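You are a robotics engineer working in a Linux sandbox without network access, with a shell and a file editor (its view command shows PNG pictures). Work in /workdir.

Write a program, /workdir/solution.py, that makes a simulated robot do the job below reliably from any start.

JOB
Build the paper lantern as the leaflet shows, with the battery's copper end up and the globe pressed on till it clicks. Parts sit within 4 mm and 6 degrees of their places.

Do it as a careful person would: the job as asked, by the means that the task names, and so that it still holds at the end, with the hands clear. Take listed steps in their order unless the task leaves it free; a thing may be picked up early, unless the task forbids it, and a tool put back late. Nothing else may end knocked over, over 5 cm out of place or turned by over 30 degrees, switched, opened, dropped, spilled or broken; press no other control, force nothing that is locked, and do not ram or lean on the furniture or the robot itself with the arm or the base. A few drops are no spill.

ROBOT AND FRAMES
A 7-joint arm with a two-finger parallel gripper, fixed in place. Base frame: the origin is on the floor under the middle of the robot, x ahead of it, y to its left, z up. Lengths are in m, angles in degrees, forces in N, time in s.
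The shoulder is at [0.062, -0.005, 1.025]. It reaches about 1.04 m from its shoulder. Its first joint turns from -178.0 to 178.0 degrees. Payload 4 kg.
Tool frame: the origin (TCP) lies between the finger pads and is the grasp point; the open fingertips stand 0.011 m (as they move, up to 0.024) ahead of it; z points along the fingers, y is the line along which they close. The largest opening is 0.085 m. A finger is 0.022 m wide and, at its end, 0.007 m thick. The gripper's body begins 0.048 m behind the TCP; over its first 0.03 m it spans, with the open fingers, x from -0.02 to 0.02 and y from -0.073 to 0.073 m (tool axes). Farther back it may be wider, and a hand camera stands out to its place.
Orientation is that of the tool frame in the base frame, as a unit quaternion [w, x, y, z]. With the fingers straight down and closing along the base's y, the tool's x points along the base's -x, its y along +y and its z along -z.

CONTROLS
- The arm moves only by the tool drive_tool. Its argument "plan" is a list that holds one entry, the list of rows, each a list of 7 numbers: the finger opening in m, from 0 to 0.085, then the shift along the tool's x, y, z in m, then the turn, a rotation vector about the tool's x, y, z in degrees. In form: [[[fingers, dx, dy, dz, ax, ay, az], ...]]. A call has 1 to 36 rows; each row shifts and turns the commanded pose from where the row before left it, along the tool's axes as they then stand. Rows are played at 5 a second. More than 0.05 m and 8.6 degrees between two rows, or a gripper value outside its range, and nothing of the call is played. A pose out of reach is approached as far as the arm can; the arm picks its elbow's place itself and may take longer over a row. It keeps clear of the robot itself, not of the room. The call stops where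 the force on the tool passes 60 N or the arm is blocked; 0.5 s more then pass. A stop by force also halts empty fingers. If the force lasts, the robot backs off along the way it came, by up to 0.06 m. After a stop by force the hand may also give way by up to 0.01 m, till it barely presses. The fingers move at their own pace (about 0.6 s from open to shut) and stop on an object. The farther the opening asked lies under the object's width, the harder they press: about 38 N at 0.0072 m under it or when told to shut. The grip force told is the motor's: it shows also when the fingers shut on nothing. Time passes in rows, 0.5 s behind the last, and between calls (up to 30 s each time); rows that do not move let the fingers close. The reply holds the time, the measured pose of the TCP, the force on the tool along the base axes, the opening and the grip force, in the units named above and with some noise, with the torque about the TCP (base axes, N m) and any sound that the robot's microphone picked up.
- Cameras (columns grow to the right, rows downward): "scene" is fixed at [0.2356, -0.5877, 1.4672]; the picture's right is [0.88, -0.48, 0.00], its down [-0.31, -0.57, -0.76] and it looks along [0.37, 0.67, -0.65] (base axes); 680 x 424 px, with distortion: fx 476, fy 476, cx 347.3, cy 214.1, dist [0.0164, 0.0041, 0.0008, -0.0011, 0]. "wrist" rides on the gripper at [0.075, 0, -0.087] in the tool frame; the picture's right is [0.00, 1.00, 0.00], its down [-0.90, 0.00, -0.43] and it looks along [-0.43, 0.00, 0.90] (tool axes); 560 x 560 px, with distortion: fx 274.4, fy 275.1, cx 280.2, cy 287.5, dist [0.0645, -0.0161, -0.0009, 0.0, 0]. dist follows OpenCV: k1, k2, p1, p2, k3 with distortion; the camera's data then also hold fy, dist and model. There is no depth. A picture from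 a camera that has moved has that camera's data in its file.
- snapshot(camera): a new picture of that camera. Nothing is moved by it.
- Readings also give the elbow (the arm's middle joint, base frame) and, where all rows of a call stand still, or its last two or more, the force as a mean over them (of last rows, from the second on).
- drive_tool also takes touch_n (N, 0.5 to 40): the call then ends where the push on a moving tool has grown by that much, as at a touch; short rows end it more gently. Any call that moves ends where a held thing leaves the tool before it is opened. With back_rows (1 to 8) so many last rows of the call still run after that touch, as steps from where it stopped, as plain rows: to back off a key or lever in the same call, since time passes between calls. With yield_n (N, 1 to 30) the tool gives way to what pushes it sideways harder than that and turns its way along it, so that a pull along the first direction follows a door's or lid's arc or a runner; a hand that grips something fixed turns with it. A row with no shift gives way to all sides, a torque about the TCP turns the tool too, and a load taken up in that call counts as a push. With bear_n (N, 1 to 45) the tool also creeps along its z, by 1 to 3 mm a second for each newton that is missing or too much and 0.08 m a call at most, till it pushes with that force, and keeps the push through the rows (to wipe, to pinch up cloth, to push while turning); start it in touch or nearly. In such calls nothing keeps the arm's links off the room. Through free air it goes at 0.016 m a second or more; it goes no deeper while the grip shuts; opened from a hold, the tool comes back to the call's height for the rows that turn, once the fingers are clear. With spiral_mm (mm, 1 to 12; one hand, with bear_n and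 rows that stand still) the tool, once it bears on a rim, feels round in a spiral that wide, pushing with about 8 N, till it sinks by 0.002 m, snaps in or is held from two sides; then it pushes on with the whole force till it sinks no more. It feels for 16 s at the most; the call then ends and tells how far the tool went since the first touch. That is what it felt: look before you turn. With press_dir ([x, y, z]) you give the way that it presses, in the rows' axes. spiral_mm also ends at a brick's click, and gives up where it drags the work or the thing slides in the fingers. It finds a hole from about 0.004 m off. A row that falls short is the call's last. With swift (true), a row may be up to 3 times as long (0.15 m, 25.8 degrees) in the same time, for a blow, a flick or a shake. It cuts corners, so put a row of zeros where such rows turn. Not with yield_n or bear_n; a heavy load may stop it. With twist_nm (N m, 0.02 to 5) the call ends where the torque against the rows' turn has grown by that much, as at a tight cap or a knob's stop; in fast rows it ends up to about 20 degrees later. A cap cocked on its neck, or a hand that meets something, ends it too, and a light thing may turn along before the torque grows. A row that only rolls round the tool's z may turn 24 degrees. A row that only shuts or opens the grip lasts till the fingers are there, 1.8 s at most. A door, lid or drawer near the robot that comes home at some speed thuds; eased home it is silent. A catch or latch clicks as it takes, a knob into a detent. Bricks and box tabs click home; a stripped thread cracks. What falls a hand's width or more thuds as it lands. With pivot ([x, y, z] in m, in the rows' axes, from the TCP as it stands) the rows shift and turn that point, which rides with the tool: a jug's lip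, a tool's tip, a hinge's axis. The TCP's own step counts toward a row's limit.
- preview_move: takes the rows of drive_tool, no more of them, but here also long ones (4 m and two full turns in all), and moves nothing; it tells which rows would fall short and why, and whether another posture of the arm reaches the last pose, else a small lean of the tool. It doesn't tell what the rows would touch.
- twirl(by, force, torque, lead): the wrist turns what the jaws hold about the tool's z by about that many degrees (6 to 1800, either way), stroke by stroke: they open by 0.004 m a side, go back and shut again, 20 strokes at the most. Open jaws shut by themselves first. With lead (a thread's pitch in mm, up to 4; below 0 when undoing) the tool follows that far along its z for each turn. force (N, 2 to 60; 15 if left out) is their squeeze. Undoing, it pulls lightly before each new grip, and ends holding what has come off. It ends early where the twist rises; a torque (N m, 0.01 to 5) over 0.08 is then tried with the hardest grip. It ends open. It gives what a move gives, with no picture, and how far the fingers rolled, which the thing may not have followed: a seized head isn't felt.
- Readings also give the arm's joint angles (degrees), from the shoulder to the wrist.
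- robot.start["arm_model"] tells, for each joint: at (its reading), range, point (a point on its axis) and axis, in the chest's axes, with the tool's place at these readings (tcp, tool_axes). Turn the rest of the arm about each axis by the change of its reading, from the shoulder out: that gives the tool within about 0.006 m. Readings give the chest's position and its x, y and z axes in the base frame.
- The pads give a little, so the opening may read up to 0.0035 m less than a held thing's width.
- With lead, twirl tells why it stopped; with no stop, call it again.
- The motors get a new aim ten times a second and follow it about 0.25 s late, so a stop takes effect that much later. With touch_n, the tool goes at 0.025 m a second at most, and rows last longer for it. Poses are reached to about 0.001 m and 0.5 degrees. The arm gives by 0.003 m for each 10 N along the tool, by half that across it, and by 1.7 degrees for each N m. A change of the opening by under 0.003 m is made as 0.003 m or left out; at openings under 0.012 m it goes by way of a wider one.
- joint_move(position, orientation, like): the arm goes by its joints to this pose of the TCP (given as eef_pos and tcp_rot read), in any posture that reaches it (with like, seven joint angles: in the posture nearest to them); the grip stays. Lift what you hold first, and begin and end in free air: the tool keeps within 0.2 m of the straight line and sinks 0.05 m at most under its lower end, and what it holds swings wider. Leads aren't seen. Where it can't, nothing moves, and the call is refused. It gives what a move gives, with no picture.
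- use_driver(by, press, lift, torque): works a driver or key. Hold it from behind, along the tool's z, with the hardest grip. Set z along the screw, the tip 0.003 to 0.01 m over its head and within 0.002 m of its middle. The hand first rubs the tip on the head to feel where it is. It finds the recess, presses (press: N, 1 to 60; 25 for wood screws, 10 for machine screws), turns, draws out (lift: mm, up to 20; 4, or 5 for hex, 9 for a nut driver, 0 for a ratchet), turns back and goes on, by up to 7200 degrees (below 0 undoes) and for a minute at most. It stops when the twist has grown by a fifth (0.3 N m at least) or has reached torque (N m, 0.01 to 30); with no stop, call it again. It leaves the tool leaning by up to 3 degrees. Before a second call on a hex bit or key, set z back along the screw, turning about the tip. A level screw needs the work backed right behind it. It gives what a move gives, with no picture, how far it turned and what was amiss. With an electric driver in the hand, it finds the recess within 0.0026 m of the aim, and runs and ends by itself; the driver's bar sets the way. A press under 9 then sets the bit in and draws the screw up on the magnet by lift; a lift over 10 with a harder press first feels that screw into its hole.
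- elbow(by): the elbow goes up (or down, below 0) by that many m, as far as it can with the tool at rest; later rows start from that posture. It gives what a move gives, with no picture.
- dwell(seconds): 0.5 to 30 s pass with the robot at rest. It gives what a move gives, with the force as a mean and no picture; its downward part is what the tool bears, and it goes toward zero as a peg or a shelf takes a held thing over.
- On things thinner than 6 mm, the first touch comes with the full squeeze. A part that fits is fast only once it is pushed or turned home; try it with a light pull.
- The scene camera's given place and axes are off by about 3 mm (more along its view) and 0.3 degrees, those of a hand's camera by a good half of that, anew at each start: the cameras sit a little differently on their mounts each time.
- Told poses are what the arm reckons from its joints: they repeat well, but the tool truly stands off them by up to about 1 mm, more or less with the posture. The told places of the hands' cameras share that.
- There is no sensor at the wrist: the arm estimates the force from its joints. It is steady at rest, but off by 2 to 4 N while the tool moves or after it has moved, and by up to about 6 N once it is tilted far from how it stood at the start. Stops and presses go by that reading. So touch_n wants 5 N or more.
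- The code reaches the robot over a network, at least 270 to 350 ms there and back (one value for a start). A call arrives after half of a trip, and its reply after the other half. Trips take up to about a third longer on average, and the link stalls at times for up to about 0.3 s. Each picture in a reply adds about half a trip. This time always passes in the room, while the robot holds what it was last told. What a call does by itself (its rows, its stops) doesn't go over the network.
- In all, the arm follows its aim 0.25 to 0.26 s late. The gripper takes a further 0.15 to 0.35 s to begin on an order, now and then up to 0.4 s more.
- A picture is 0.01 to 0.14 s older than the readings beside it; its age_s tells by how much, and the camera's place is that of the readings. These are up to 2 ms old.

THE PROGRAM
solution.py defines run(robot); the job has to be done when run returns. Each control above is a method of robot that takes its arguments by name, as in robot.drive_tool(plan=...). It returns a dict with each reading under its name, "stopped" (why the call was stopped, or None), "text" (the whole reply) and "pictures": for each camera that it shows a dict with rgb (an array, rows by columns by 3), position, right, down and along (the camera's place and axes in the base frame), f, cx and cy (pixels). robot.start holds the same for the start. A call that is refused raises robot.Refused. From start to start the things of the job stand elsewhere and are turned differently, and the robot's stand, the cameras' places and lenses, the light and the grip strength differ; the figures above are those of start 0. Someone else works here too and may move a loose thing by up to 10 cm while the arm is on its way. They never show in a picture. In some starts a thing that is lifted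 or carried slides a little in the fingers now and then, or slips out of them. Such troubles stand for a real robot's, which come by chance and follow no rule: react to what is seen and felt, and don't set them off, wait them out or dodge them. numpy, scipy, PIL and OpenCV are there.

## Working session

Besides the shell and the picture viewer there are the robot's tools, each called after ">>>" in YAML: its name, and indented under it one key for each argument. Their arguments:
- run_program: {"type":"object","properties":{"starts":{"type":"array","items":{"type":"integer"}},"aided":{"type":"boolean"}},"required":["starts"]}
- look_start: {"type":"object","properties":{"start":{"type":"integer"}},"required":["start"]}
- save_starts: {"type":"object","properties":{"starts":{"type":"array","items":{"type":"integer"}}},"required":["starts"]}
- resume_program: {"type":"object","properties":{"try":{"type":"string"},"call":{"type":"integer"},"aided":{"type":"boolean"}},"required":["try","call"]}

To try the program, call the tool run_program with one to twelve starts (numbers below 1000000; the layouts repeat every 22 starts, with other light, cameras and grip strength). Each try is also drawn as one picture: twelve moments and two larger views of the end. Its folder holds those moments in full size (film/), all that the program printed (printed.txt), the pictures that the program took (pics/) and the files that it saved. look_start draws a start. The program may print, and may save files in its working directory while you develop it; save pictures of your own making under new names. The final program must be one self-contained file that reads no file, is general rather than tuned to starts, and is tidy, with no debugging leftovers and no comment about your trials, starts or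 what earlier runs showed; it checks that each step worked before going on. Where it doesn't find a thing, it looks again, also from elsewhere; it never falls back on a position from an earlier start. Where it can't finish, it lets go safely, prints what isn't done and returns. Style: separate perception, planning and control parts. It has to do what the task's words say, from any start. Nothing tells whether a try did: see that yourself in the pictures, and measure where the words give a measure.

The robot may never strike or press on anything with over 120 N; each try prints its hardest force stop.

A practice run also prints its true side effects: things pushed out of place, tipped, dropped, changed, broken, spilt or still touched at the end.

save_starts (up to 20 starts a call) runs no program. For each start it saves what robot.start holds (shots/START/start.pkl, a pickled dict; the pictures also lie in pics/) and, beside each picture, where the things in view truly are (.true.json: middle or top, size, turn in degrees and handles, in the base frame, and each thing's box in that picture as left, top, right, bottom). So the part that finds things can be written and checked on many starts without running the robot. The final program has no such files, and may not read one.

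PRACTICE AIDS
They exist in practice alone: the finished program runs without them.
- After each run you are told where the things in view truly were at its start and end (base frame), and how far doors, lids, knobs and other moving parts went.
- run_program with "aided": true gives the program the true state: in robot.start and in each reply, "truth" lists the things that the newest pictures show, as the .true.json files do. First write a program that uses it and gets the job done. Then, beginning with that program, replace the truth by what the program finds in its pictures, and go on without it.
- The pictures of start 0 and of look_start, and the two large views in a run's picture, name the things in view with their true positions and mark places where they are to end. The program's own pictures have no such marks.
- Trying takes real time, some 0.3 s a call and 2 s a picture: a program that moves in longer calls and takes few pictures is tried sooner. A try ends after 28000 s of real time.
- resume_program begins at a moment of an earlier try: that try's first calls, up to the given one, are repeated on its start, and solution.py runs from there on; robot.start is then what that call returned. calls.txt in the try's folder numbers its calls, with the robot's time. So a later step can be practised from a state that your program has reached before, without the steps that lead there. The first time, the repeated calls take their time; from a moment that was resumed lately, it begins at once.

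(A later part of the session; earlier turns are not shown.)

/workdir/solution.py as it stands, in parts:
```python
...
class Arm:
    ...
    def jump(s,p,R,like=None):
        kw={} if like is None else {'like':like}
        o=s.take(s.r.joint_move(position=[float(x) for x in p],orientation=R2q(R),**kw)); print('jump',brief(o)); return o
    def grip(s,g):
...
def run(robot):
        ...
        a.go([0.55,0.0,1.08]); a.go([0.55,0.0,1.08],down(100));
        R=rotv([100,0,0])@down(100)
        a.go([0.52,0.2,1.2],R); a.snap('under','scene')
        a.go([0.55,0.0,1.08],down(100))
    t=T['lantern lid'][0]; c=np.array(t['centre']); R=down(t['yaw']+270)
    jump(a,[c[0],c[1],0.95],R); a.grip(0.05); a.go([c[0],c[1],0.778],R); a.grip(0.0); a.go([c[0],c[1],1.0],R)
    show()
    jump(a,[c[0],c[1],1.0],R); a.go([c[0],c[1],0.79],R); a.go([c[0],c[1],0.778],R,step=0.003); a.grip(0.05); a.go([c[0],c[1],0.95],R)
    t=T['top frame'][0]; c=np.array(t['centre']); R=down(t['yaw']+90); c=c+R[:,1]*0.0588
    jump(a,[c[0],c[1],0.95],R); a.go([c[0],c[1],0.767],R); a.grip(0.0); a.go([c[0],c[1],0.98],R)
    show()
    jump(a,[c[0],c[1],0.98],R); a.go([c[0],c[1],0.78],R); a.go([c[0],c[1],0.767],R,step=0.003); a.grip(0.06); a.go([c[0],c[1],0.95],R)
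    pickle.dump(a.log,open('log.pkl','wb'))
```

View /tmp/a.png

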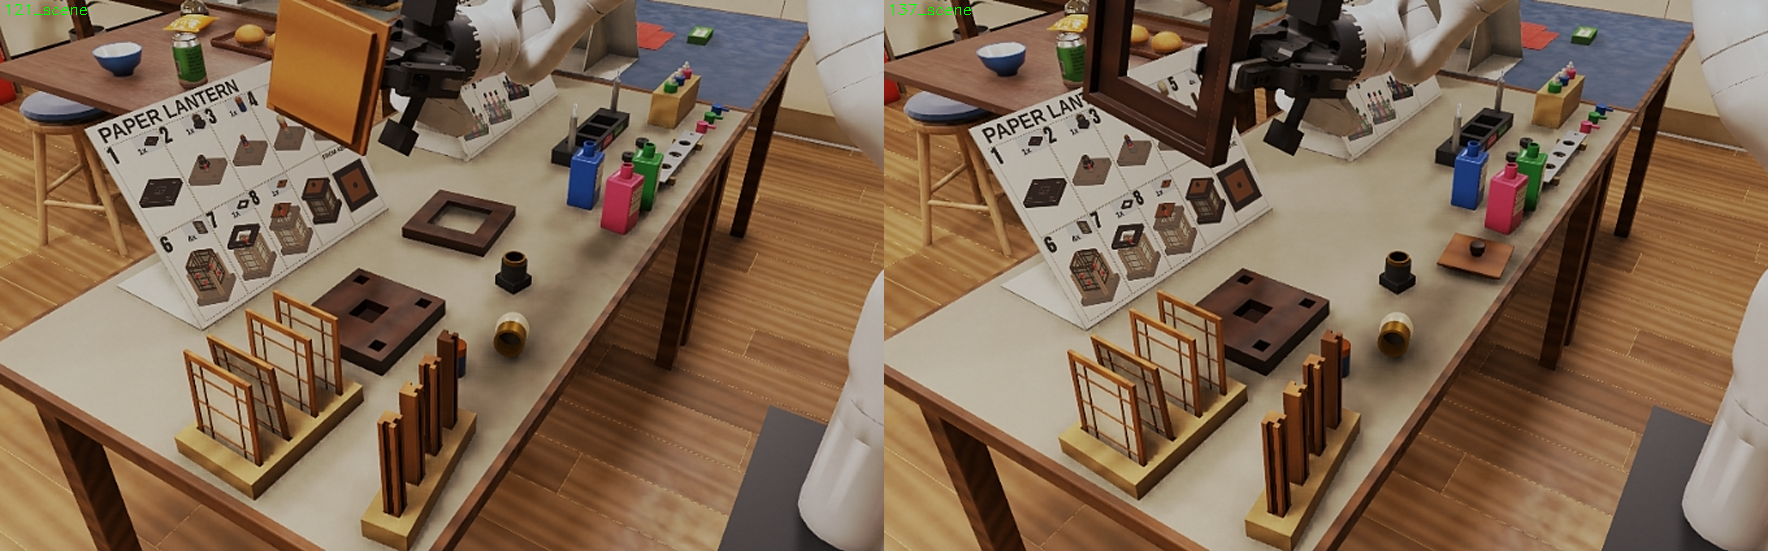

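```bash
mkdir -p /workdir/src && cd /workdir && cat > src/a_head.py <<'EOF'
"""Builds the paper lantern: holder, battery, globe, four posts, four panels, top frame, lid.

Parts:  geometry and models -> perception -> planning -> control -> the job.
A pose is a 4 x 4 matrix in the base frame. Lengths are in m and angles in degrees, but the
models' tables are in mm. A part's origin is the middle of its underside, its z points up.
"""
import itertools

import cv2
import numpy as np
from scipy.spatial.transform import Rotation

MM = 0.001
UP = np.array([0.0, 0.0, 1.0])


class Trouble(Exception):
    """A step did not work out; the message says which and why."""


# ======================================================================================
# Geometry
# ======================================================================================

def pose(shift=(0, 0, 0), turn=(0, 0, 0)):
    """The pose with this shift and this rotation vector."""
    matrix = np.eye(4)
    matrix[:3, :3] = cv2.Rodrigues(np.radians(np.asarray(turn, float)))[0]
    matrix[:3, 3] = shift
    return matrix


def spin(angle):
    return pose(turn=(0, 0, angle))


def raised(matrix, height):
    return pose(UP * height) @ matrix


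def inverse(matrix):
    return np.linalg.inv(matrix)


def carry(matrix, points):
    return points @ matrix[:3, :3].T + matrix[:3, 3]


def turn_of(matrix):
    return np.degrees(Rotation.from_matrix(matrix[:3, :3]).as_rotvec())


def bearing(vector):
    return np.degrees(np.arctan2(vector[1], vector[0]))


def lean_of(matrix):
    """The angle between a pose's z and the upright."""
    return np.degrees(np.arccos(np.clip(matrix[2, 2], -1, 1)))


def wrapped(angle, period=360):
    return (angle + period / 2) % period - period / 2


def length(vector):
    return float(np.linalg.norm(vector))


def gap(first, second):
    """The distance and the angle between two poses."""
    return length(first[:3, 3] - second[:3, 3]), length(turn_of(inverse(first) @ second))


def blend(first, second, share):
    matrix = first @ pose(turn=share * turn_of(inverse(first) @ second))
    matrix[:3, 3] = first[:3, 3] + share * (second[:3, 3] - first[:3, 3])
    return matrix


def steps(reach, step):
    """Values from -reach to reach, 0 among them."""
    count = int(round(reach / step))
    return np.arange(-count, count + 1) * step


def grid(xs, ys, zs=(0.0,)):
    return np.stack(np.meshgrid(xs, ys, zs, indexing="ij"), -1).reshape(-1, 3)


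EOF
cat > src/b_models.py <<'EOF'
# ======================================================================================
# Models of the parts and of the hand
# ======================================================================================

class Shape:
    """A model made of solids (for hiding and bumping), edges and coloured spots; given in mm."""

    def __init__(self, name, folds=1, spacing=3.0):
        self.name, self.folds, self.spacing = name, folds, spacing
        self.middles, self.halves, self.is_round = np.zeros((0, 3)), np.zeros((0, 3)), np.zeros(0, bool)
        self.points, self.tangents = np.zeros((0, 3)), np.zeros((0, 3))
        self.cones, self.spots = [], []

    def solid(self, low, high, is_round=False):
        low, high = np.array(low) * MM, np.array(high) * MM
        self.middles = np.vstack([self.middles, (low + high) / 2])
        self.halves = np.vstack([self.halves, np.abs(high - low) / 2])
        self.is_round = np.append(self.is_round, is_round)
        return self

    def edge(self, start, end):
        start, span = np.array(start, float), np.subtract(end, start)
        count = int(np.clip(length(span) / self.spacing, 2, 24))
        margin = min(0.25, 1.0 / length(span))
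        self.points = np.vstack([self.points, (start + np.linspace(margin, 1 - margin, count)[:, None] * span) * MM])
        self.tangents = np.vstack([self.tangents, np.tile(span / length(span), (count, 1))])
        return self

    def loop(self, corners, z):
        for start, end in zip(corners, corners[1:] + corners[:1]):
            self.edge((*start, z), (*end, z))
        return self

    def square(self, half, z, x=0, y=0):
        return self.loop([(x + a * half, y + b * half) for a, b in CORNERS], z)

    def block(self, half_x, half_y, bottom, top):
        """A solid box with all its edges."""
        corners = [(a * half_x, b * half_y) for a, b in CORNERS]
        for corner in corners:
            self.edge((*corner, bottom), (*corner, top))
        return self.loop(corners, bottom).loop(corners, top).solid((-half_x, -half_y, bottom), (half_x, half_y, top))

    def ring(self, radius, z):
        points = circle(radius, z, max(10, int(2 * np.pi * radius / self.spacing)))
        self.points = np.vstack([self.points, points * MM])
        self.tangents = np.vstack([self.tangents, np.cross(UP, points) / radius])
        return self

    def cone(self, bottom_radius, bottom, top_radius, top):
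        """A turned solid, whose outline depends on where it is seen from."""
        self.cones.append(np.array([bottom_radius, bottom, top_radius, top]) * MM)
        radius = min(bottom_radius, top_radius)
        return self.solid((-radius, -radius, bottom), (radius, radius, top), True)

    def colour(self, name, points):
        self.spots.append((name, np.array(points, float) * MM))
        return self

    def edges(self, eye):
        """Points and tangents of the edges and of the outline, seen from eye (in the shape's frame)."""
        points, tangents = [self.points], [self.tangents]
        for r0, z0, r1, z1 in self.cones:
            cosine = (r0 + (r1 - r0) * (eye[2] - z0) / (z1 - z0)) / max(np.hypot(eye[0], eye[1]), 1e-6)
            if abs(cosine) < 0.9:
                for angle in np.arctan2(eye[1], eye[0]) + np.array([1, -1]) * np.arccos(cosine):
                    outward = np.array([np.cos(angle), np.sin(angle), 0])
                    span = outward * (r1 - r0) + UP * (z1 - z0)
                    shares = np.linspace(0.1, 0.9, max(2, int(length(span) / MM / self.spacing)))
                    points.append(outward * r0 + UP * z0 + shares[:, None] * span)
                    tangents.append(np.tile(span / length(span), (len(shares), 1)))
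        return np.vstack(points), np.vstack(tangents)

    def hides(self, eye, points):
        """Whether the solids lie between eye and each point (all in the shape's frame)."""
        halves = self.halves - 0.3 * MM
        start, way = points[:, None] - self.middles, (eye - points)[:, None] + 1e-9
        first, second = (-halves - start) / way, (halves - start) / way
        enter, leave = np.minimum(first, second).max(2), np.maximum(first, second).min(2)
        if self.is_round.any():
            a, b = (way[..., :2] ** 2).sum(2), (start * way)[..., :2].sum(2)
            root = np.sqrt(np.maximum(b * b - a * ((start[..., :2] ** 2).sum(2) - halves[:, 0] ** 2), 0))
            enter = np.where(self.is_round, np.maximum(enter, (-b - root) / a), enter)
            leave = np.where(self.is_round, np.minimum(leave, (-b + root) / a), leave)
        return (np.maximum(enter, 0) < np.minimum(leave, 1)).any(1)

    def distance(self, points):
        """The distance of each point (in the shape's frame) from the solids, below 0 inside."""
        offset = points[:, None] - self.middles
        beyond = np.abs(offset) - self.halves
        beyond[:, self.is_round, :2] = (np.hypot(offset[..., 0], offset[..., 1]) - self.halves[:, 0])[
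            :, self.is_round, None] * [1, 0] - [0, 1]
        return (np.linalg.norm(np.maximum(beyond, 0), axis=2) + np.minimum(beyond.max(2), 0)).min(1)

    def skin(self, spacing=0.012):
        """Points all over the solids' surfaces."""
        found = []
        for middle, half, is_round in zip(self.middles, self.halves, self.is_round):
            unit = grid(*(np.linspace(-1, 1, int(np.ceil(2 * h / spacing)) + 1) for h in half))
            unit = unit[np.abs(unit).max(1) > 0.999]
            if is_round:
                unit[:, :2] /= np.maximum(np.hypot(unit[:, :1], unit[:, 1:2]), 1)
            found.append(middle + unit * half)
        return np.vstack(found)


class Thing:
    """A shape at a pose."""

    def __init__(self, shape, at):
        self.shape, self.pose = shape, at

    @property
    def place(self):
        return self.pose[:3, 3]

    def at(self, other_pose):
        return Thing(self.shape, other_pose)

    def hides(self, eye, points):
        back = inverse(self.pose)
        return self.shape.hides(carry(back, eye), carry(back, points))

    def distance(self, points):
        return self.shape.distance(carry(inverse(self.pose), points))


def circle(radius, z, count=8):
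    angles = np.arange(count) * 2 * np.pi / count
    return np.c_[radius * np.cos(angles), radius * np.sin(angles), np.full(count, z)]


def around(half, z):
    """The corners and the middles of the sides of a square."""
    return [(a * half, b * half, z) for a in (-1, 0, 1) for b in (-1, 0, 1) if a or b]


def column(bottom, top, count=4, x=0, y=0):
    return [(x, y, z) for z in np.linspace(bottom, top, count)]


CORNERS = [(-1, -1), (1, -1), (1, 1), (-1, 1)]
SLOTS = (-66, -22, 22, 66)          # along either stand
SOCKET = 55                         # the posts' and panels' distance from the base's middle

BASE = Shape("base", 4).block(78, 78, 0, 26).square(20.8, 26)
for _a, _b in CORNERS:
    BASE.square(9.6, 26, _a * SOCKET, _b * SOCKET)
BASE.colour("dark", around(70, 26)).colour("dark", around(35, 26)).colour("pale", around(92, 13))

HOLDER = Shape("holder", 4, 2.5).block(20, 20, 0, 16).cone(19.6, 16, 19.6, 45).cone(16.4, 45, 16.4, 51)
HOLDER.ring(19.6, 45).ring(16.4, 51).ring(13.4, 51)
HOLDER.colour("black", column(4, 30) + around(14, 6)).colour("pale", circle(52, 15))

BATTERY = Shape("battery", 0, 2.5).cone(12.8, 0, 12.8, 48.5).ring(12.8, 0).ring(12.8, 35).ring(12.6, 48.5).ring(3.5, 50)
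BATTERY.colour("blue", column(2, 14, 3)).colour("warm", circle(8, 48.5, 4)).colour("pale", circle(36, 30))

GLOBE = Shape("globe", 0, 2.5).cone(20.2, 0, 20.2, 26).ring(20.2, 0).ring(17, 0).ring(20.2, 26)
GLOBE.cone(20.2, 26, 22.2, 35).cone(22.2, 35, 22.4, 44).cone(22.4, 44, 18.5, 54).cone(18.5, 54, 7, 63)
GLOBE.colour("warm", np.vstack([circle(12, 6, 4), circle(12, 14, 4)])).colour("white", circle(9, 48, 4))
GLOBE.colour("pale", circle(40, 10))

POST = Shape("post", 1, 2.0).solid((-9, -9, 0), (9, 9, 150))        # grooved toward its x and y
_section = [(-9, -9), (9, -9), (9, -3.25), (4.5, -3.25), (4.5, 3.25), (9, 3.25),
            (9, 9), (3.25, 9), (3.25, 4.5), (-3.25, 4.5), (-3.25, 9), (-9, 9)]
POST.loop(_section, 150).loop(_section, 0).colour("wood", column(30, 145, 6))
for _corner in _section:
    if max(map(abs, _corner)) == 9:
        POST.edge((*_corner, 0), (*_corner, 150))

PANEL = Shape("panel", 2, 1.5).block(49.5, 2.5, 0, 131)
PANEL.colour("wood", [(x, 0, 128) for x in (-45, -20, 20, 45)] + column(40, 110, 3, 46) + column(40, 110, 3, -46))

FRAME = Shape("top frame", 4).square(74, 20).square(74, 0).square(43.5, 20).square(43.5, 12)
for _a, _b in CORNERS:
    FRAME.edge((74 * _a, 74 * _b, 0), (74 * _a, 74 * _b, 20))
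for _side in (-1, 1):
    FRAME.solid((-74, 43.5 * _side, 12), (74, 74 * _side, 20)).solid((43.5 * _side, -74, 12), (74 * _side, 74, 20))
    FRAME.solid((-74, 65 * _side, 0), (74, 74 * _side, 13)).solid((65 * _side, -74, 0), (74 * _side, 74, 13))
FRAME.colour("dark", around(66, 20)).colour("dark", around(52, 20))
FRAME.colour("pale", around(22, 10)).colour("pale", around(88, 10))

LID = Shape("lid", 4).block(50, 50, 7, 12).solid((-42.7, -42.7, 0), (42.7, 42.7, 8)).cone(12, 12, 12, 30).ring(11.5, 30.5)
LID.colour("warm", around(42, 12)).colour("dark", column(16, 28, 3)).colour("pale", around(62, 10))

POST_STAND = Shape("post stand", 2).block(92, 26, 0, 28)
POST_STAND.colour("warm", [(x, y, 28) for x in (-84, -44, 0, 44, 84) for y in (-19, 19)])
POST_STAND.colour("pale", [(x, y, 14) for x in (-104, 104) for y in (-15, 15)] + [(0, -38, 14), (0, 38, 14)])
POST_STAND.colour("wood", [point for x in SLOTS for point in column(70, 152, 3, x)])

PANEL_STAND = Shape("panel stand", 2).block(92, 62, 0, 26)
PANEL_STAND.colour("warm", [(x, y, 26) for x in (-86, -44, 0, 44, 86) for y in (-56, 56)])
PANEL_STAND.colour("pale", [(x, y, 13) for x in (-104, 104) for y in (-40, 40)] + [(0, -74, 13), (0, 74, 13)])
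PANEL_STAND.colour("wood", [(x, y, 75) for x in SLOTS for y in (-46, 46)])


def fingertip(opening):
    """How far the fingertips stand ahead of the TCP: they swing on a circle."""
    return np.sqrt(0.0572 ** 2 - (opening / 2 - 0.0059) ** 2) - 0.0329


def hand_shape(opening):
    """The fingers and the gripper's body, in the tool frame."""
    hand, half, tip = Shape("hand"), opening / MM / 2, fingertip(opening) / MM
    for side in (-1, 1):
        hand.solid((-11.5, side * (half - 0.3), tip - 38), (11.5, side * (half + 8), tip + 0.5))
        hand.solid((-12.5, side * (half + 6), tip - 45), (12.5, side * (half + 14), tip - 15))
        hand.solid((-20, side * (half - 1), tip - 75), (20, side * (half + 18), tip - 38))
        hand.solid((-15, side * half, tip - 75), (15, side * (half + 32), tip - 45))
    hand.solid((-20, -73, -100), (20, 73, -55)).solid((-20, -45, -70), (20, 45, -48))
    return hand.solid((-40, -40, -145), (40, 40, -66), True)


WRIST = Shape("wrist").solid((-47, -47, -340), (47, 47, -145), True).solid((40, -46, -180), (88, 46, -140))
WRIST.solid((52, -24, -122), (108, 24, -76)).solid((30, -15, -140), (75, 15, -100))       # the camera


EOF
cat > src/c_vision.py <<'EOF'
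# ======================================================================================
# Perception
# ======================================================================================

def ramp(values, zero, one):
    return np.clip((values - zero) / (one - zero), 0, 1)


class Camera:
    """Where the wrist camera sits on the tool: as the robot tells it, and as calibrated."""

    def __init__(self, picture, tool):
        self.told = inverse(tool) @ self.told_pose(picture)
        self.drift = np.zeros(3)
        self.error = np.eye(4)

    @staticmethod
    def told_pose(picture):
        matrix = pose(picture["position"])
        matrix[:3, :3] = Rotation.from_matrix(np.c_[picture["right"], picture["down"], picture["along"]]).as_matrix()
        return matrix

    @property
    def mount(self):
        return self.told @ self.error

    def tie_to_tool(self, views):
        """Splits the told offset from the tool into the part that turns with it and the part that does not."""
        rows = np.vstack([np.c_[view.reading[:3, :3], np.eye(3)] for view in views] + [0.05 * np.eye(6)[3:]])
        offsets = np.concatenate([view.told[:3, 3] - view.reading[:3, 3] for view in views] + [np.zeros(3)])
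        self.told[:3, 3], self.drift = np.split(np.linalg.lstsq(rows, offsets, rcond=None)[0], 2)
        turns = Rotation.from_matrix([view.reading[:3, :3].T @ view.told[:3, :3] for view in views])
        self.told[:3, :3] = turns.mean().as_matrix()


class View:
    """One picture of the wrist camera, with what is needed to compare models with it."""

    def __init__(self, picture, camera, reading, opening):
        self.camera, self.reading, self.told = camera, reading, Camera.told_pose(picture)
        self.fingers = hand_shape(opening)
        self.focal = np.array([picture["f"], picture.get("fy", picture["f"])])
        self.centre = np.array([picture["cx"], picture["cy"]])
        self.lens = np.array(picture.get("dist", np.zeros(5)))
        self.image = cv2.GaussianBlur(picture["rgb"].astype(np.float32), (0, 0), 0.6)
        self.size = np.array(self.image.shape[1::-1])
        self.cache = {}

    @property
    def tool(self):
        return pose(-self.camera.drift) @ self.told @ inverse(self.camera.told)

    @property
    def pose(self):
        return pose(-self.camera.drift) @ self.told @ self.camera.error

    @property
    def eye(self):
        return self.pose[:3, 3]

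    def project(self, points):
        """Pixels of these points; those behind the camera fall far outside the picture."""
        local = carry(inverse(self.pose), points)
        flat = np.clip(local[..., :2] / np.maximum(local[..., 2:], 1e-4), -1.3, 1.3)
        x, y = flat[..., 0], flat[..., 1]
        k1, k2, p1, p2, k3 = self.lens
        r2 = x * x + y * y
        radial = 1 + r2 * (k1 + r2 * (k2 + r2 * k3))
        bent = np.stack([x * radial + 2 * p1 * x * y + p2 * (r2 + 2 * x * x),
                         y * radial + 2 * p2 * x * y + p1 * (r2 + 2 * y * y)], -1)
        return np.where(local[..., 2:] > 0.01, bent * self.focal + self.centre, -1000)

    def rays(self, pixels):
        """Directions, in the base frame, of these pixels."""
        flat = cv2.undistortPoints(((pixels - self.centre) / self.focal)[:, None], np.eye(3), self.lens)[:, 0]
        return np.c_[flat, np.ones(len(flat))] @ self.pose[:3, :3].T

    def sample(self, layer, pixels):
        """A layer's values at these pixels, 0 outside the picture."""
        pixels = np.clip(np.rint(pixels).astype(int), 0, self.size - 1)
        return layer[pixels[..., 1], pixels[..., 0]]

    def remembered(self, key, make):
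        if key not in self.cache:
            self.cache[key] = make()
        return self.cache[key]

    @property
    def open_sight(self):
        """1 where the picture looks past the hand, 0 on the hand and on the border."""
        def make():
            columns, rows = np.arange(2, self.size[0], 4), np.arange(2, self.size[1], 4)
            far = self.eye + self.rays(grid(columns, rows)[:, :2])
            covered = Thing(self.fingers, self.tool).hides(self.eye, far).reshape(len(columns), -1).T
            layer = cv2.resize(1 - covered.astype(np.float32), tuple(self.size), interpolation=cv2.INTER_NEAREST)
            return cv2.erode(layer, np.ones((7, 7)), borderValue=0)
        return self.remembered("open sight", make)

    def colour(self, name):
        """How well each pixel fits a colour (0 to 1), taking the bare table for neutral."""
        def make():
            logs = np.log(cv2.GaussianBlur(self.image, (0, 0), 1.0) + 12)
            shades = np.dstack([logs.mean(2), logs[..., 0] - logs[..., 2], logs[..., 0] + logs[..., 2] - 2 * logs[..., 1]])
            seen = shades[::4, ::4][self.open_sight[::4, ::4] > 0]
            seen = seen[seen[:, 1] < np.percentile(seen[:, 1], 60)]
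            light, warmth, pink = np.moveaxis(shades - np.median(seen[seen[:, 0] > np.median(seen[:, 0])], 0), 2, 0)
            neutral = ramp(np.abs(warmth - 0.05), 0.35, 0.2)
            return {"pale": ramp(light, -0.85, -0.5) * neutral * ramp(pink, 0.12, 0.06),
                    "white": ramp(light, -0.45, -0.15) * neutral,
                    "dark": np.maximum(ramp(light, -0.5, -0.85), ramp(pink, 0.06, 0.12)) * ramp(warmth, 0.9, 0.65),
                    "black": ramp(light, -0.8, -1.2),
                    "warm": ramp(warmth, 0.15, 0.4) * ramp(light, -1.6, -1.1),
                    "wood": np.maximum(ramp(warmth, 0.25, 0.5), ramp(light, -1.0, -1.4)),
                    "blue": ramp(warmth, -0.2, -0.5),
                    "vivid": np.maximum(ramp(warmth, -0.5, -0.8), ramp(np.abs(pink), 0.6, 0.9))}
        return self.remembered("colours", make)[name]

    def grain(self, blur):
        """The edges' strength and doubled direction, as a complex layer, smeared by blur pixels."""
        def make():
            soft = np.sqrt(cv2.GaussianBlur(self.image, (0, 0), 0.6) + 12)
            slope = cv2.Scharr(soft, -1, 1, 0) / 32 + 1j * cv2.Scharr(soft, -1, 0, 1) / 32
            field = (slope * slope).sum(2) / ((np.abs(slope) ** 2).sum(2) + 0.25 ** 2)
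            return cv2.GaussianBlur(field.real, (0, 0), blur) + 1j * cv2.GaussianBlur(field.imag, (0, 0), blur)
        return self.remembered(("grain", blur), make)

    def outline(self, thing, others=()):
        """The edge points of a thing that this view shows: places, pixels, normals in the picture, weights."""
        eye = self.eye
        points, tangents = thing.shape.edges(carry(inverse(thing.pose), eye))
        points, tangents = carry(thing.pose, points), tangents @ thing.pose[:3, :3].T
        pixels = self.project(points)
        along = self.project(points + tangents * 0.1 * MM) - pixels
        keep = ((pixels > 4) & (pixels < self.size - 5)).all(1)
        for other in (thing, Thing(self.fingers, self.tool), *others):
            keep[keep] = ~other.hides(eye, points[keep])
        stretch = np.linalg.norm(along[keep], axis=1, keepdims=True) + 1e-9
        weights = np.minimum(1, stretch[:, 0] * 10 * thing.shape.spacing / 2.0)
        return points[keep], pixels[keep], along[keep][:, ::-1] * [-1, 1] / stretch, weights

    def nearest_edges(self, pixels, normals, reach):
        """How far along its normal the nearest clear edge lies from each pixel, and its contrast."""
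        offsets = np.arange(-reach - 1, reach + 1.01, 0.5)
        lines = pixels[:, None] + offsets[:, None] * normals[:, None]
        sideways = (normals[:, ::-1] * [-1, 1])[:, None]
        profile = sum(cv2.remap(self.image, (lines + side * sideways).astype(np.float32), None, cv2.INTER_CUBIC,
                                borderMode=cv2.BORDER_REPLICATE) for side in (-1, 0, 1)) / 3
        slope = np.linalg.norm(profile[:, 2:] - profile[:, :-2], axis=2)
        before, here, after, offsets = slope[:, :-2], slope[:, 1:-1], slope[:, 2:], offsets[2:-2]
        peaks = here * ((here >= before) & (here > after))
        best = np.arange(len(pixels)), np.argmax(np.sqrt(peaks) * np.exp(-0.5 * (offsets / reach) ** 2), 1)
        bend = np.minimum(before - 2 * here + after, -1e-6)[best]
        return offsets[best[1]] + np.clip(0.25 * (before - after)[best] / bend, -0.5, 0.5), peaks[best]

    def equations(self, thing, others, reach):
        """For each edge point: its place, its pixel error, the error's slope against a shift, and a weight."""
        points, pixels, normals, weights = self.outline(thing, others)
        if not len(points):
            return points, np.zeros(0), points, weights
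        errors, contrast = self.nearest_edges(pixels, normals, reach)
        moved = self.project(points[:, None] + np.eye(3) * 0.1 * MM) - pixels[:, None]
        return points, errors, (moved * normals[:, None]).sum(2) / (0.1 * MM), weights * ramp(contrast, 2.5, 10)


def twist_rows(points, slopes, frame):
    """Slopes of pixel errors against shifts along, and turns (per degree) about, a frame's axes."""
    axes = frame[:3, :3]
    return np.c_[slopes @ axes, np.radians(np.cross(points - frame[:3, 3], slopes) @ axes)]


def twist_of(matrix):
    return np.r_[matrix[:3, 3], turn_of(matrix)]


def robust_step(rows, errors, weights, spread, so_far, reach):
    """The change that best removes the errors, ignoring outliers and keeping within the expected spread."""
    change, prior = np.zeros(len(spread)), np.diag(spread ** -2.0)
    for scale in (reach, reach / 2, reach / 4, reach / 4):
        weighted = rows.T * weights / (1 + ((errors - rows @ change) / scale) ** 2)
        change = np.linalg.solve(weighted @ rows + prior, weighted @ errors - prior @ so_far)
    return change


def refine(thing, views, spread, others=(), pivot=None, expected=None, reaches=(3, 2, 2, 1.5, 1.5)):
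    """The thing, moved so that its edges fit the views.

    spread tells how far it may be from the expected pose: along (mm) and about (degrees) the axes
    of pivot, a frame given in the thing's own.
    """
    pivot = np.eye(4) if pivot is None else pivot
    home = inverse((thing.pose if expected is None else expected) @ pivot)
    spread = np.array(spread) * [MM, MM, MM, 1, 1, 1]
    for reach in reaches:
        points, errors, slopes, weights = map(np.concatenate, zip(*(v.equations(thing, others, reach) for v in views)))
        frame = thing.pose @ pivot
        change = robust_step(twist_rows(points, slopes, frame), errors, weights, spread, twist_of(home @ frame), reach)
        thing = thing.at(frame @ pose(change[:3], change[3:]) @ inverse(pivot))
    return thing


def calibrate(camera, thing, views):
    """Finds the camera's mounting error from views of one level thing; returns the thing, refitted."""
    camera.tie_to_tool(views)
    spread = np.array([0.02, 0.02, 0.01, 0.01, 0.01, 5, 0.003, 0.003, 0.005, 0.4, 0.4, 0.4])
    home = inverse(thing.pose)
    for reach in (6, 5, 4, 3, 2, 2, 1.5, 1.5):
        rows, errors, weights = [], [], []
        for view in views:
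            points, error, slopes, weight = view.equations(thing, (), reach)
            rows.append(np.c_[twist_rows(points, slopes, thing.pose), -twist_rows(points, slopes, view.pose)])
            errors.append(error)
            weights.append(weight)
        so_far = np.r_[twist_of(home @ thing.pose), twist_of(camera.error)]
        change = robust_step(*map(np.concatenate, (rows, errors, weights)), spread, so_far, reach)
        thing = thing.at(thing.pose @ pose(change[:3], change[3:6]))
        camera.error = camera.error @ pose(change[6:9], change[9:])
    return thing


def edge_match(thing, views, others=(), shifts=np.zeros((1, 3)), step=0.0):
    """How well the thing's edges lie on the views' edges (-1 to 1), for each shift of it."""
    total, count = np.zeros(len(shifts)), 8.0
    for view in views:
        points, _, normals, weights = view.outline(thing, others)
        skip = 1 + len(points) * len(shifts) // 40000
        points, normals, weights = points[::skip], normals[::skip], weights[::skip] * skip
        smear = 0.6 * step * view.focal[0] / length(thing.place - view.eye)
        grain = view.sample(view.grain(0.5 if smear < 0.8 else 1.2 if smear < 1.8 else 2.4),
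                            view.project(points + shifts[:, None]))
        total += (grain * (normals @ [1, -1j]) ** 2).real @ weights
        count += weights.sum()
    return total / count


def colour_match(thing, views, shifts=np.zeros((1, 3))):
    """How well the thing's coloured spots agree with the views (0 to 1), for each shift of it."""
    product = np.ones(len(shifts))
    for name, spots in thing.shape.spots:
        points = carry(thing.pose, spots) + shifts[:, None]
        agree, seen = 0.0, 0.0
        for view in views:
            pixels = view.project(points)
            sight = view.sample(view.open_sight, pixels)
            agree, seen = agree + (sight * view.sample(view.colour(name), pixels)).sum(1), seen + sight.sum(1)
        product *= 0.05 + 0.95 * agree / (seen + 0.1 * len(spots))
    return product ** (1 / len(thing.shape.spots))


def best_nearby(thing, views, others, turns, shifts, step):
    """The best match among these changes of the thing's pose (in its own frame), each with all the shifts."""
    best, best_score = thing, -1.0
    for turn in turns:
        turned = thing.at(thing.pose @ turn)
        scores = edge_match(turned, views, others, shifts, step)
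        if scores.max() > best_score:
            best, best_score = thing.at(pose(shifts[scores.argmax()]) @ turned.pose), scores.max()
    return best


EOF
cat > src/e_control.py <<'EOF'
# ======================================================================================
# Control
# ======================================================================================

class Arm:
    """Moves the tool and keeps track of the pose that it was last told to take (aim)."""

    def __init__(self, robot):
        self.robot = robot
        self._note(robot.start)
        self.aim, self.width = self.pose.copy(), min(0.085, self.opening)
        self.camera = Camera(robot.start["pictures"]["wrist"], self.pose)

    def _note(self, reply):
        w, x, y, z = reply["tcp_rot"]
        self.pose = pose(reply["eef_pos"], np.degrees(Rotation.from_quat([x, y, z, w]).as_rotvec()))
        self.opening, self.force = reply["opening"], np.array(reply["force"])
        self.joints, self.text, self.stopped = np.array(reply["joint angles"]), reply["text"], reply["stopped"]

    def follow(self, path, rest=0, **options):
        """Plays these poses, one a row, and then rests for so many rows. False if it ended early."""
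        path = list(path) + [path[-1]] * rest
        for first in range(0, len(path), 36):
            part = [self.aim] + path[first:first + 36]
            rows = [[self.width, *map(float, twist_of(inverse(a) @ b))] for a, b in zip(part, part[1:])]
            self._note(self.robot.drive_tool(plan=[rows], **options))
            if self.stopped or "out of reach" in self.text:
                line = [blend(a, b, share) for a, b in zip(part, part[1:]) for share in np.linspace(0, 1, 9)]
                self.aim = min(line, key=lambda other: np.dot(gap(other, self.pose), (1, 0.002)))
                return False
            self.aim = part[-1]
        return True

    def move(self, target, step=0.03, turn=6.0, rest=0, **options):
        """Goes straight to a pose, by at most step and turn a row."""
        return self.follow(line(self.aim, target, step, turn), rest, **options)

    def jump(self, target, like):
        """Goes to a pose by the joints, into the posture like."""
        x, y, z, w = map(float, Rotation.from_matrix(target[:3, :3]).as_quat())
        self._note(self.robot.joint_move(position=target[:3, 3].tolist(), orientation=[w, x, y, z], like=like.tolist()))
        self.aim = self.pose.copy() if self.stopped else target
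        return not self.stopped

    def grip(self, width):
        self.width = float(width)
        self.follow([self.aim])

    def look(self):
        picture = self.robot.snapshot(camera="wrist")["pictures"]["wrist"]
        return View(picture, self.camera, self.pose, self.opening)


EOF
cat > src/d_plan.py <<'EOF'
# ======================================================================================
# Planning
# ======================================================================================

def pointing(place, heading, tilt=0.0):
    """The tool's pose with its x (the camera's side) toward heading, leaning away from it by tilt."""
    return pose(place, (0, 0, heading)) @ pose(turn=(0, -tilt, 0)) @ pose(turn=(180, 0, 0))


def line(start, end, step, turn):
    distance, angle = gap(start, end)
    count = max(1, int(np.ceil(max(distance / step, angle / turn))))
    return [blend(start, end, (index + 1) / count) for index in range(count)]


class Reach:
    """The arm as two links and a ball wrist, with the elbow up."""

    def __init__(self, start):
        model, chest = start["arm_model"], np.array(start["chest position"])
        shoulder, elbow, wrist = (np.array(model["point"][index]) for index in (1, 3, 5))
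        self.shoulder = chest + [*model["point"][0][:2], shoulder[2]]
        self.upper, self.fore, self.hand = length(elbow - shoulder), length(wrist - elbow), length(model["tcp"] - wrist)
        self.limits = np.array(model["range"])

    def wrist(self, tool):
        return tool[:3, 3] - self.hand * tool[:3, 2] - self.shoulder

    def slack(self, tool):
        """By how much the arm could stretch farther."""
        return self.upper + self.fore - length(self.wrist(tool))

    def joints(self, tool):
        wrist = self.wrist(tool)
        bend = np.arccos(np.clip((wrist @ wrist - self.upper ** 2 - self.fore ** 2) / (2 * self.upper * self.fore), -1, 1))
        dip = np.arctan2(np.hypot(*wrist[:2]), wrist[2]) - np.arctan2(self.fore * np.sin(bend),
                                                                     self.upper + self.fore * np.cos(bend))
        local = (spin(bearing(wrist)) @ pose(turn=(0, np.degrees(dip + bend), 0)))[:3, :3].T @ tool[:3, :3]
        twist, nod, roll = bearing(local[:, 2]), lean_of(local), bearing(local[2] * [-1, 1, 1])
        if abs(twist) > 110:
            twist, nod, roll = wrapped(twist + 180), -nod, roll + 180
        return np.array([bearing(wrist), np.degrees(dip), 0, np.degrees(bend), -twist, nod, wrapped(180 - roll)])


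EOF
cat > dev/build.sh <<'EOF'
#!/bin/bash
# usage: build.sh [extra files appended for development]
cd /workdir; cat src/[a-z]_*.py "$@" > solution.py; python3 -m py_compile solution.py
EOF
chmod +x dev/build.sh
cat > dev/x_survey.py <<'EOF'
import pickle
def run(robot):
    arm=Arm(robot); reach=Reach(robot.start); log=[]
    def snap(tag):
        o=robot.snapshot(camera='wrist'); log.append(dict(tag=tag,pic=o['pictures']['wrist'],pose=arm.pose,opening=arm.opening,truth=o.get('truth')))
        print(tag,arm.joints,np.round(reach.joints(arm.aim)),np.round(gap(arm.aim,arm.pose),4),arm.stopped)
    for i,(p,h,t) in enumerate([((0.52,-0.17,1.10),-15,15),((0.56,0.08,1.10),5,15),((0.50,0.33,1.10),30,15)]):
        T=pointing(p,h,t)
        if i==0: arm.jump(T,reach.joints(T))
        else: arm.move(T,0.045,rest=3)
        snap('ov')
    c=np.array([t for t in robot.start['truth'] if t['name']=='lantern base'][0]['centre'])
    az=bearing(c-reach.shoulder); D=np.hypot(*(c-reach.shoulder)[:2])
    for k,(h,t) in enumerate([(135,-10),(50,10),(-40,25),(-135,-10)]):
        T=pointing((0,0,0),az+h,t); M=T@arm.camera.mount
        T[:3,3]=c+(1.0-0.02*k-c[2])*UP
        while reach.slack(T)<0.03: T[:2,3]-=0.005*np.array([np.cos(np.radians(az)),np.sin(np.radians(az))])
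        if k==0: arm.move(pointing((0.55,0.15,1.05),az+80),0.045,8)
        arm.move(T,0.045,8,rest=4); snap('cal')
    pickle.dump(dict(log=log,start=robot.start),open('log.pkl','wb'))
EOF
dev/build.sh dev/x_survey.py
```

```text
(no output)
```

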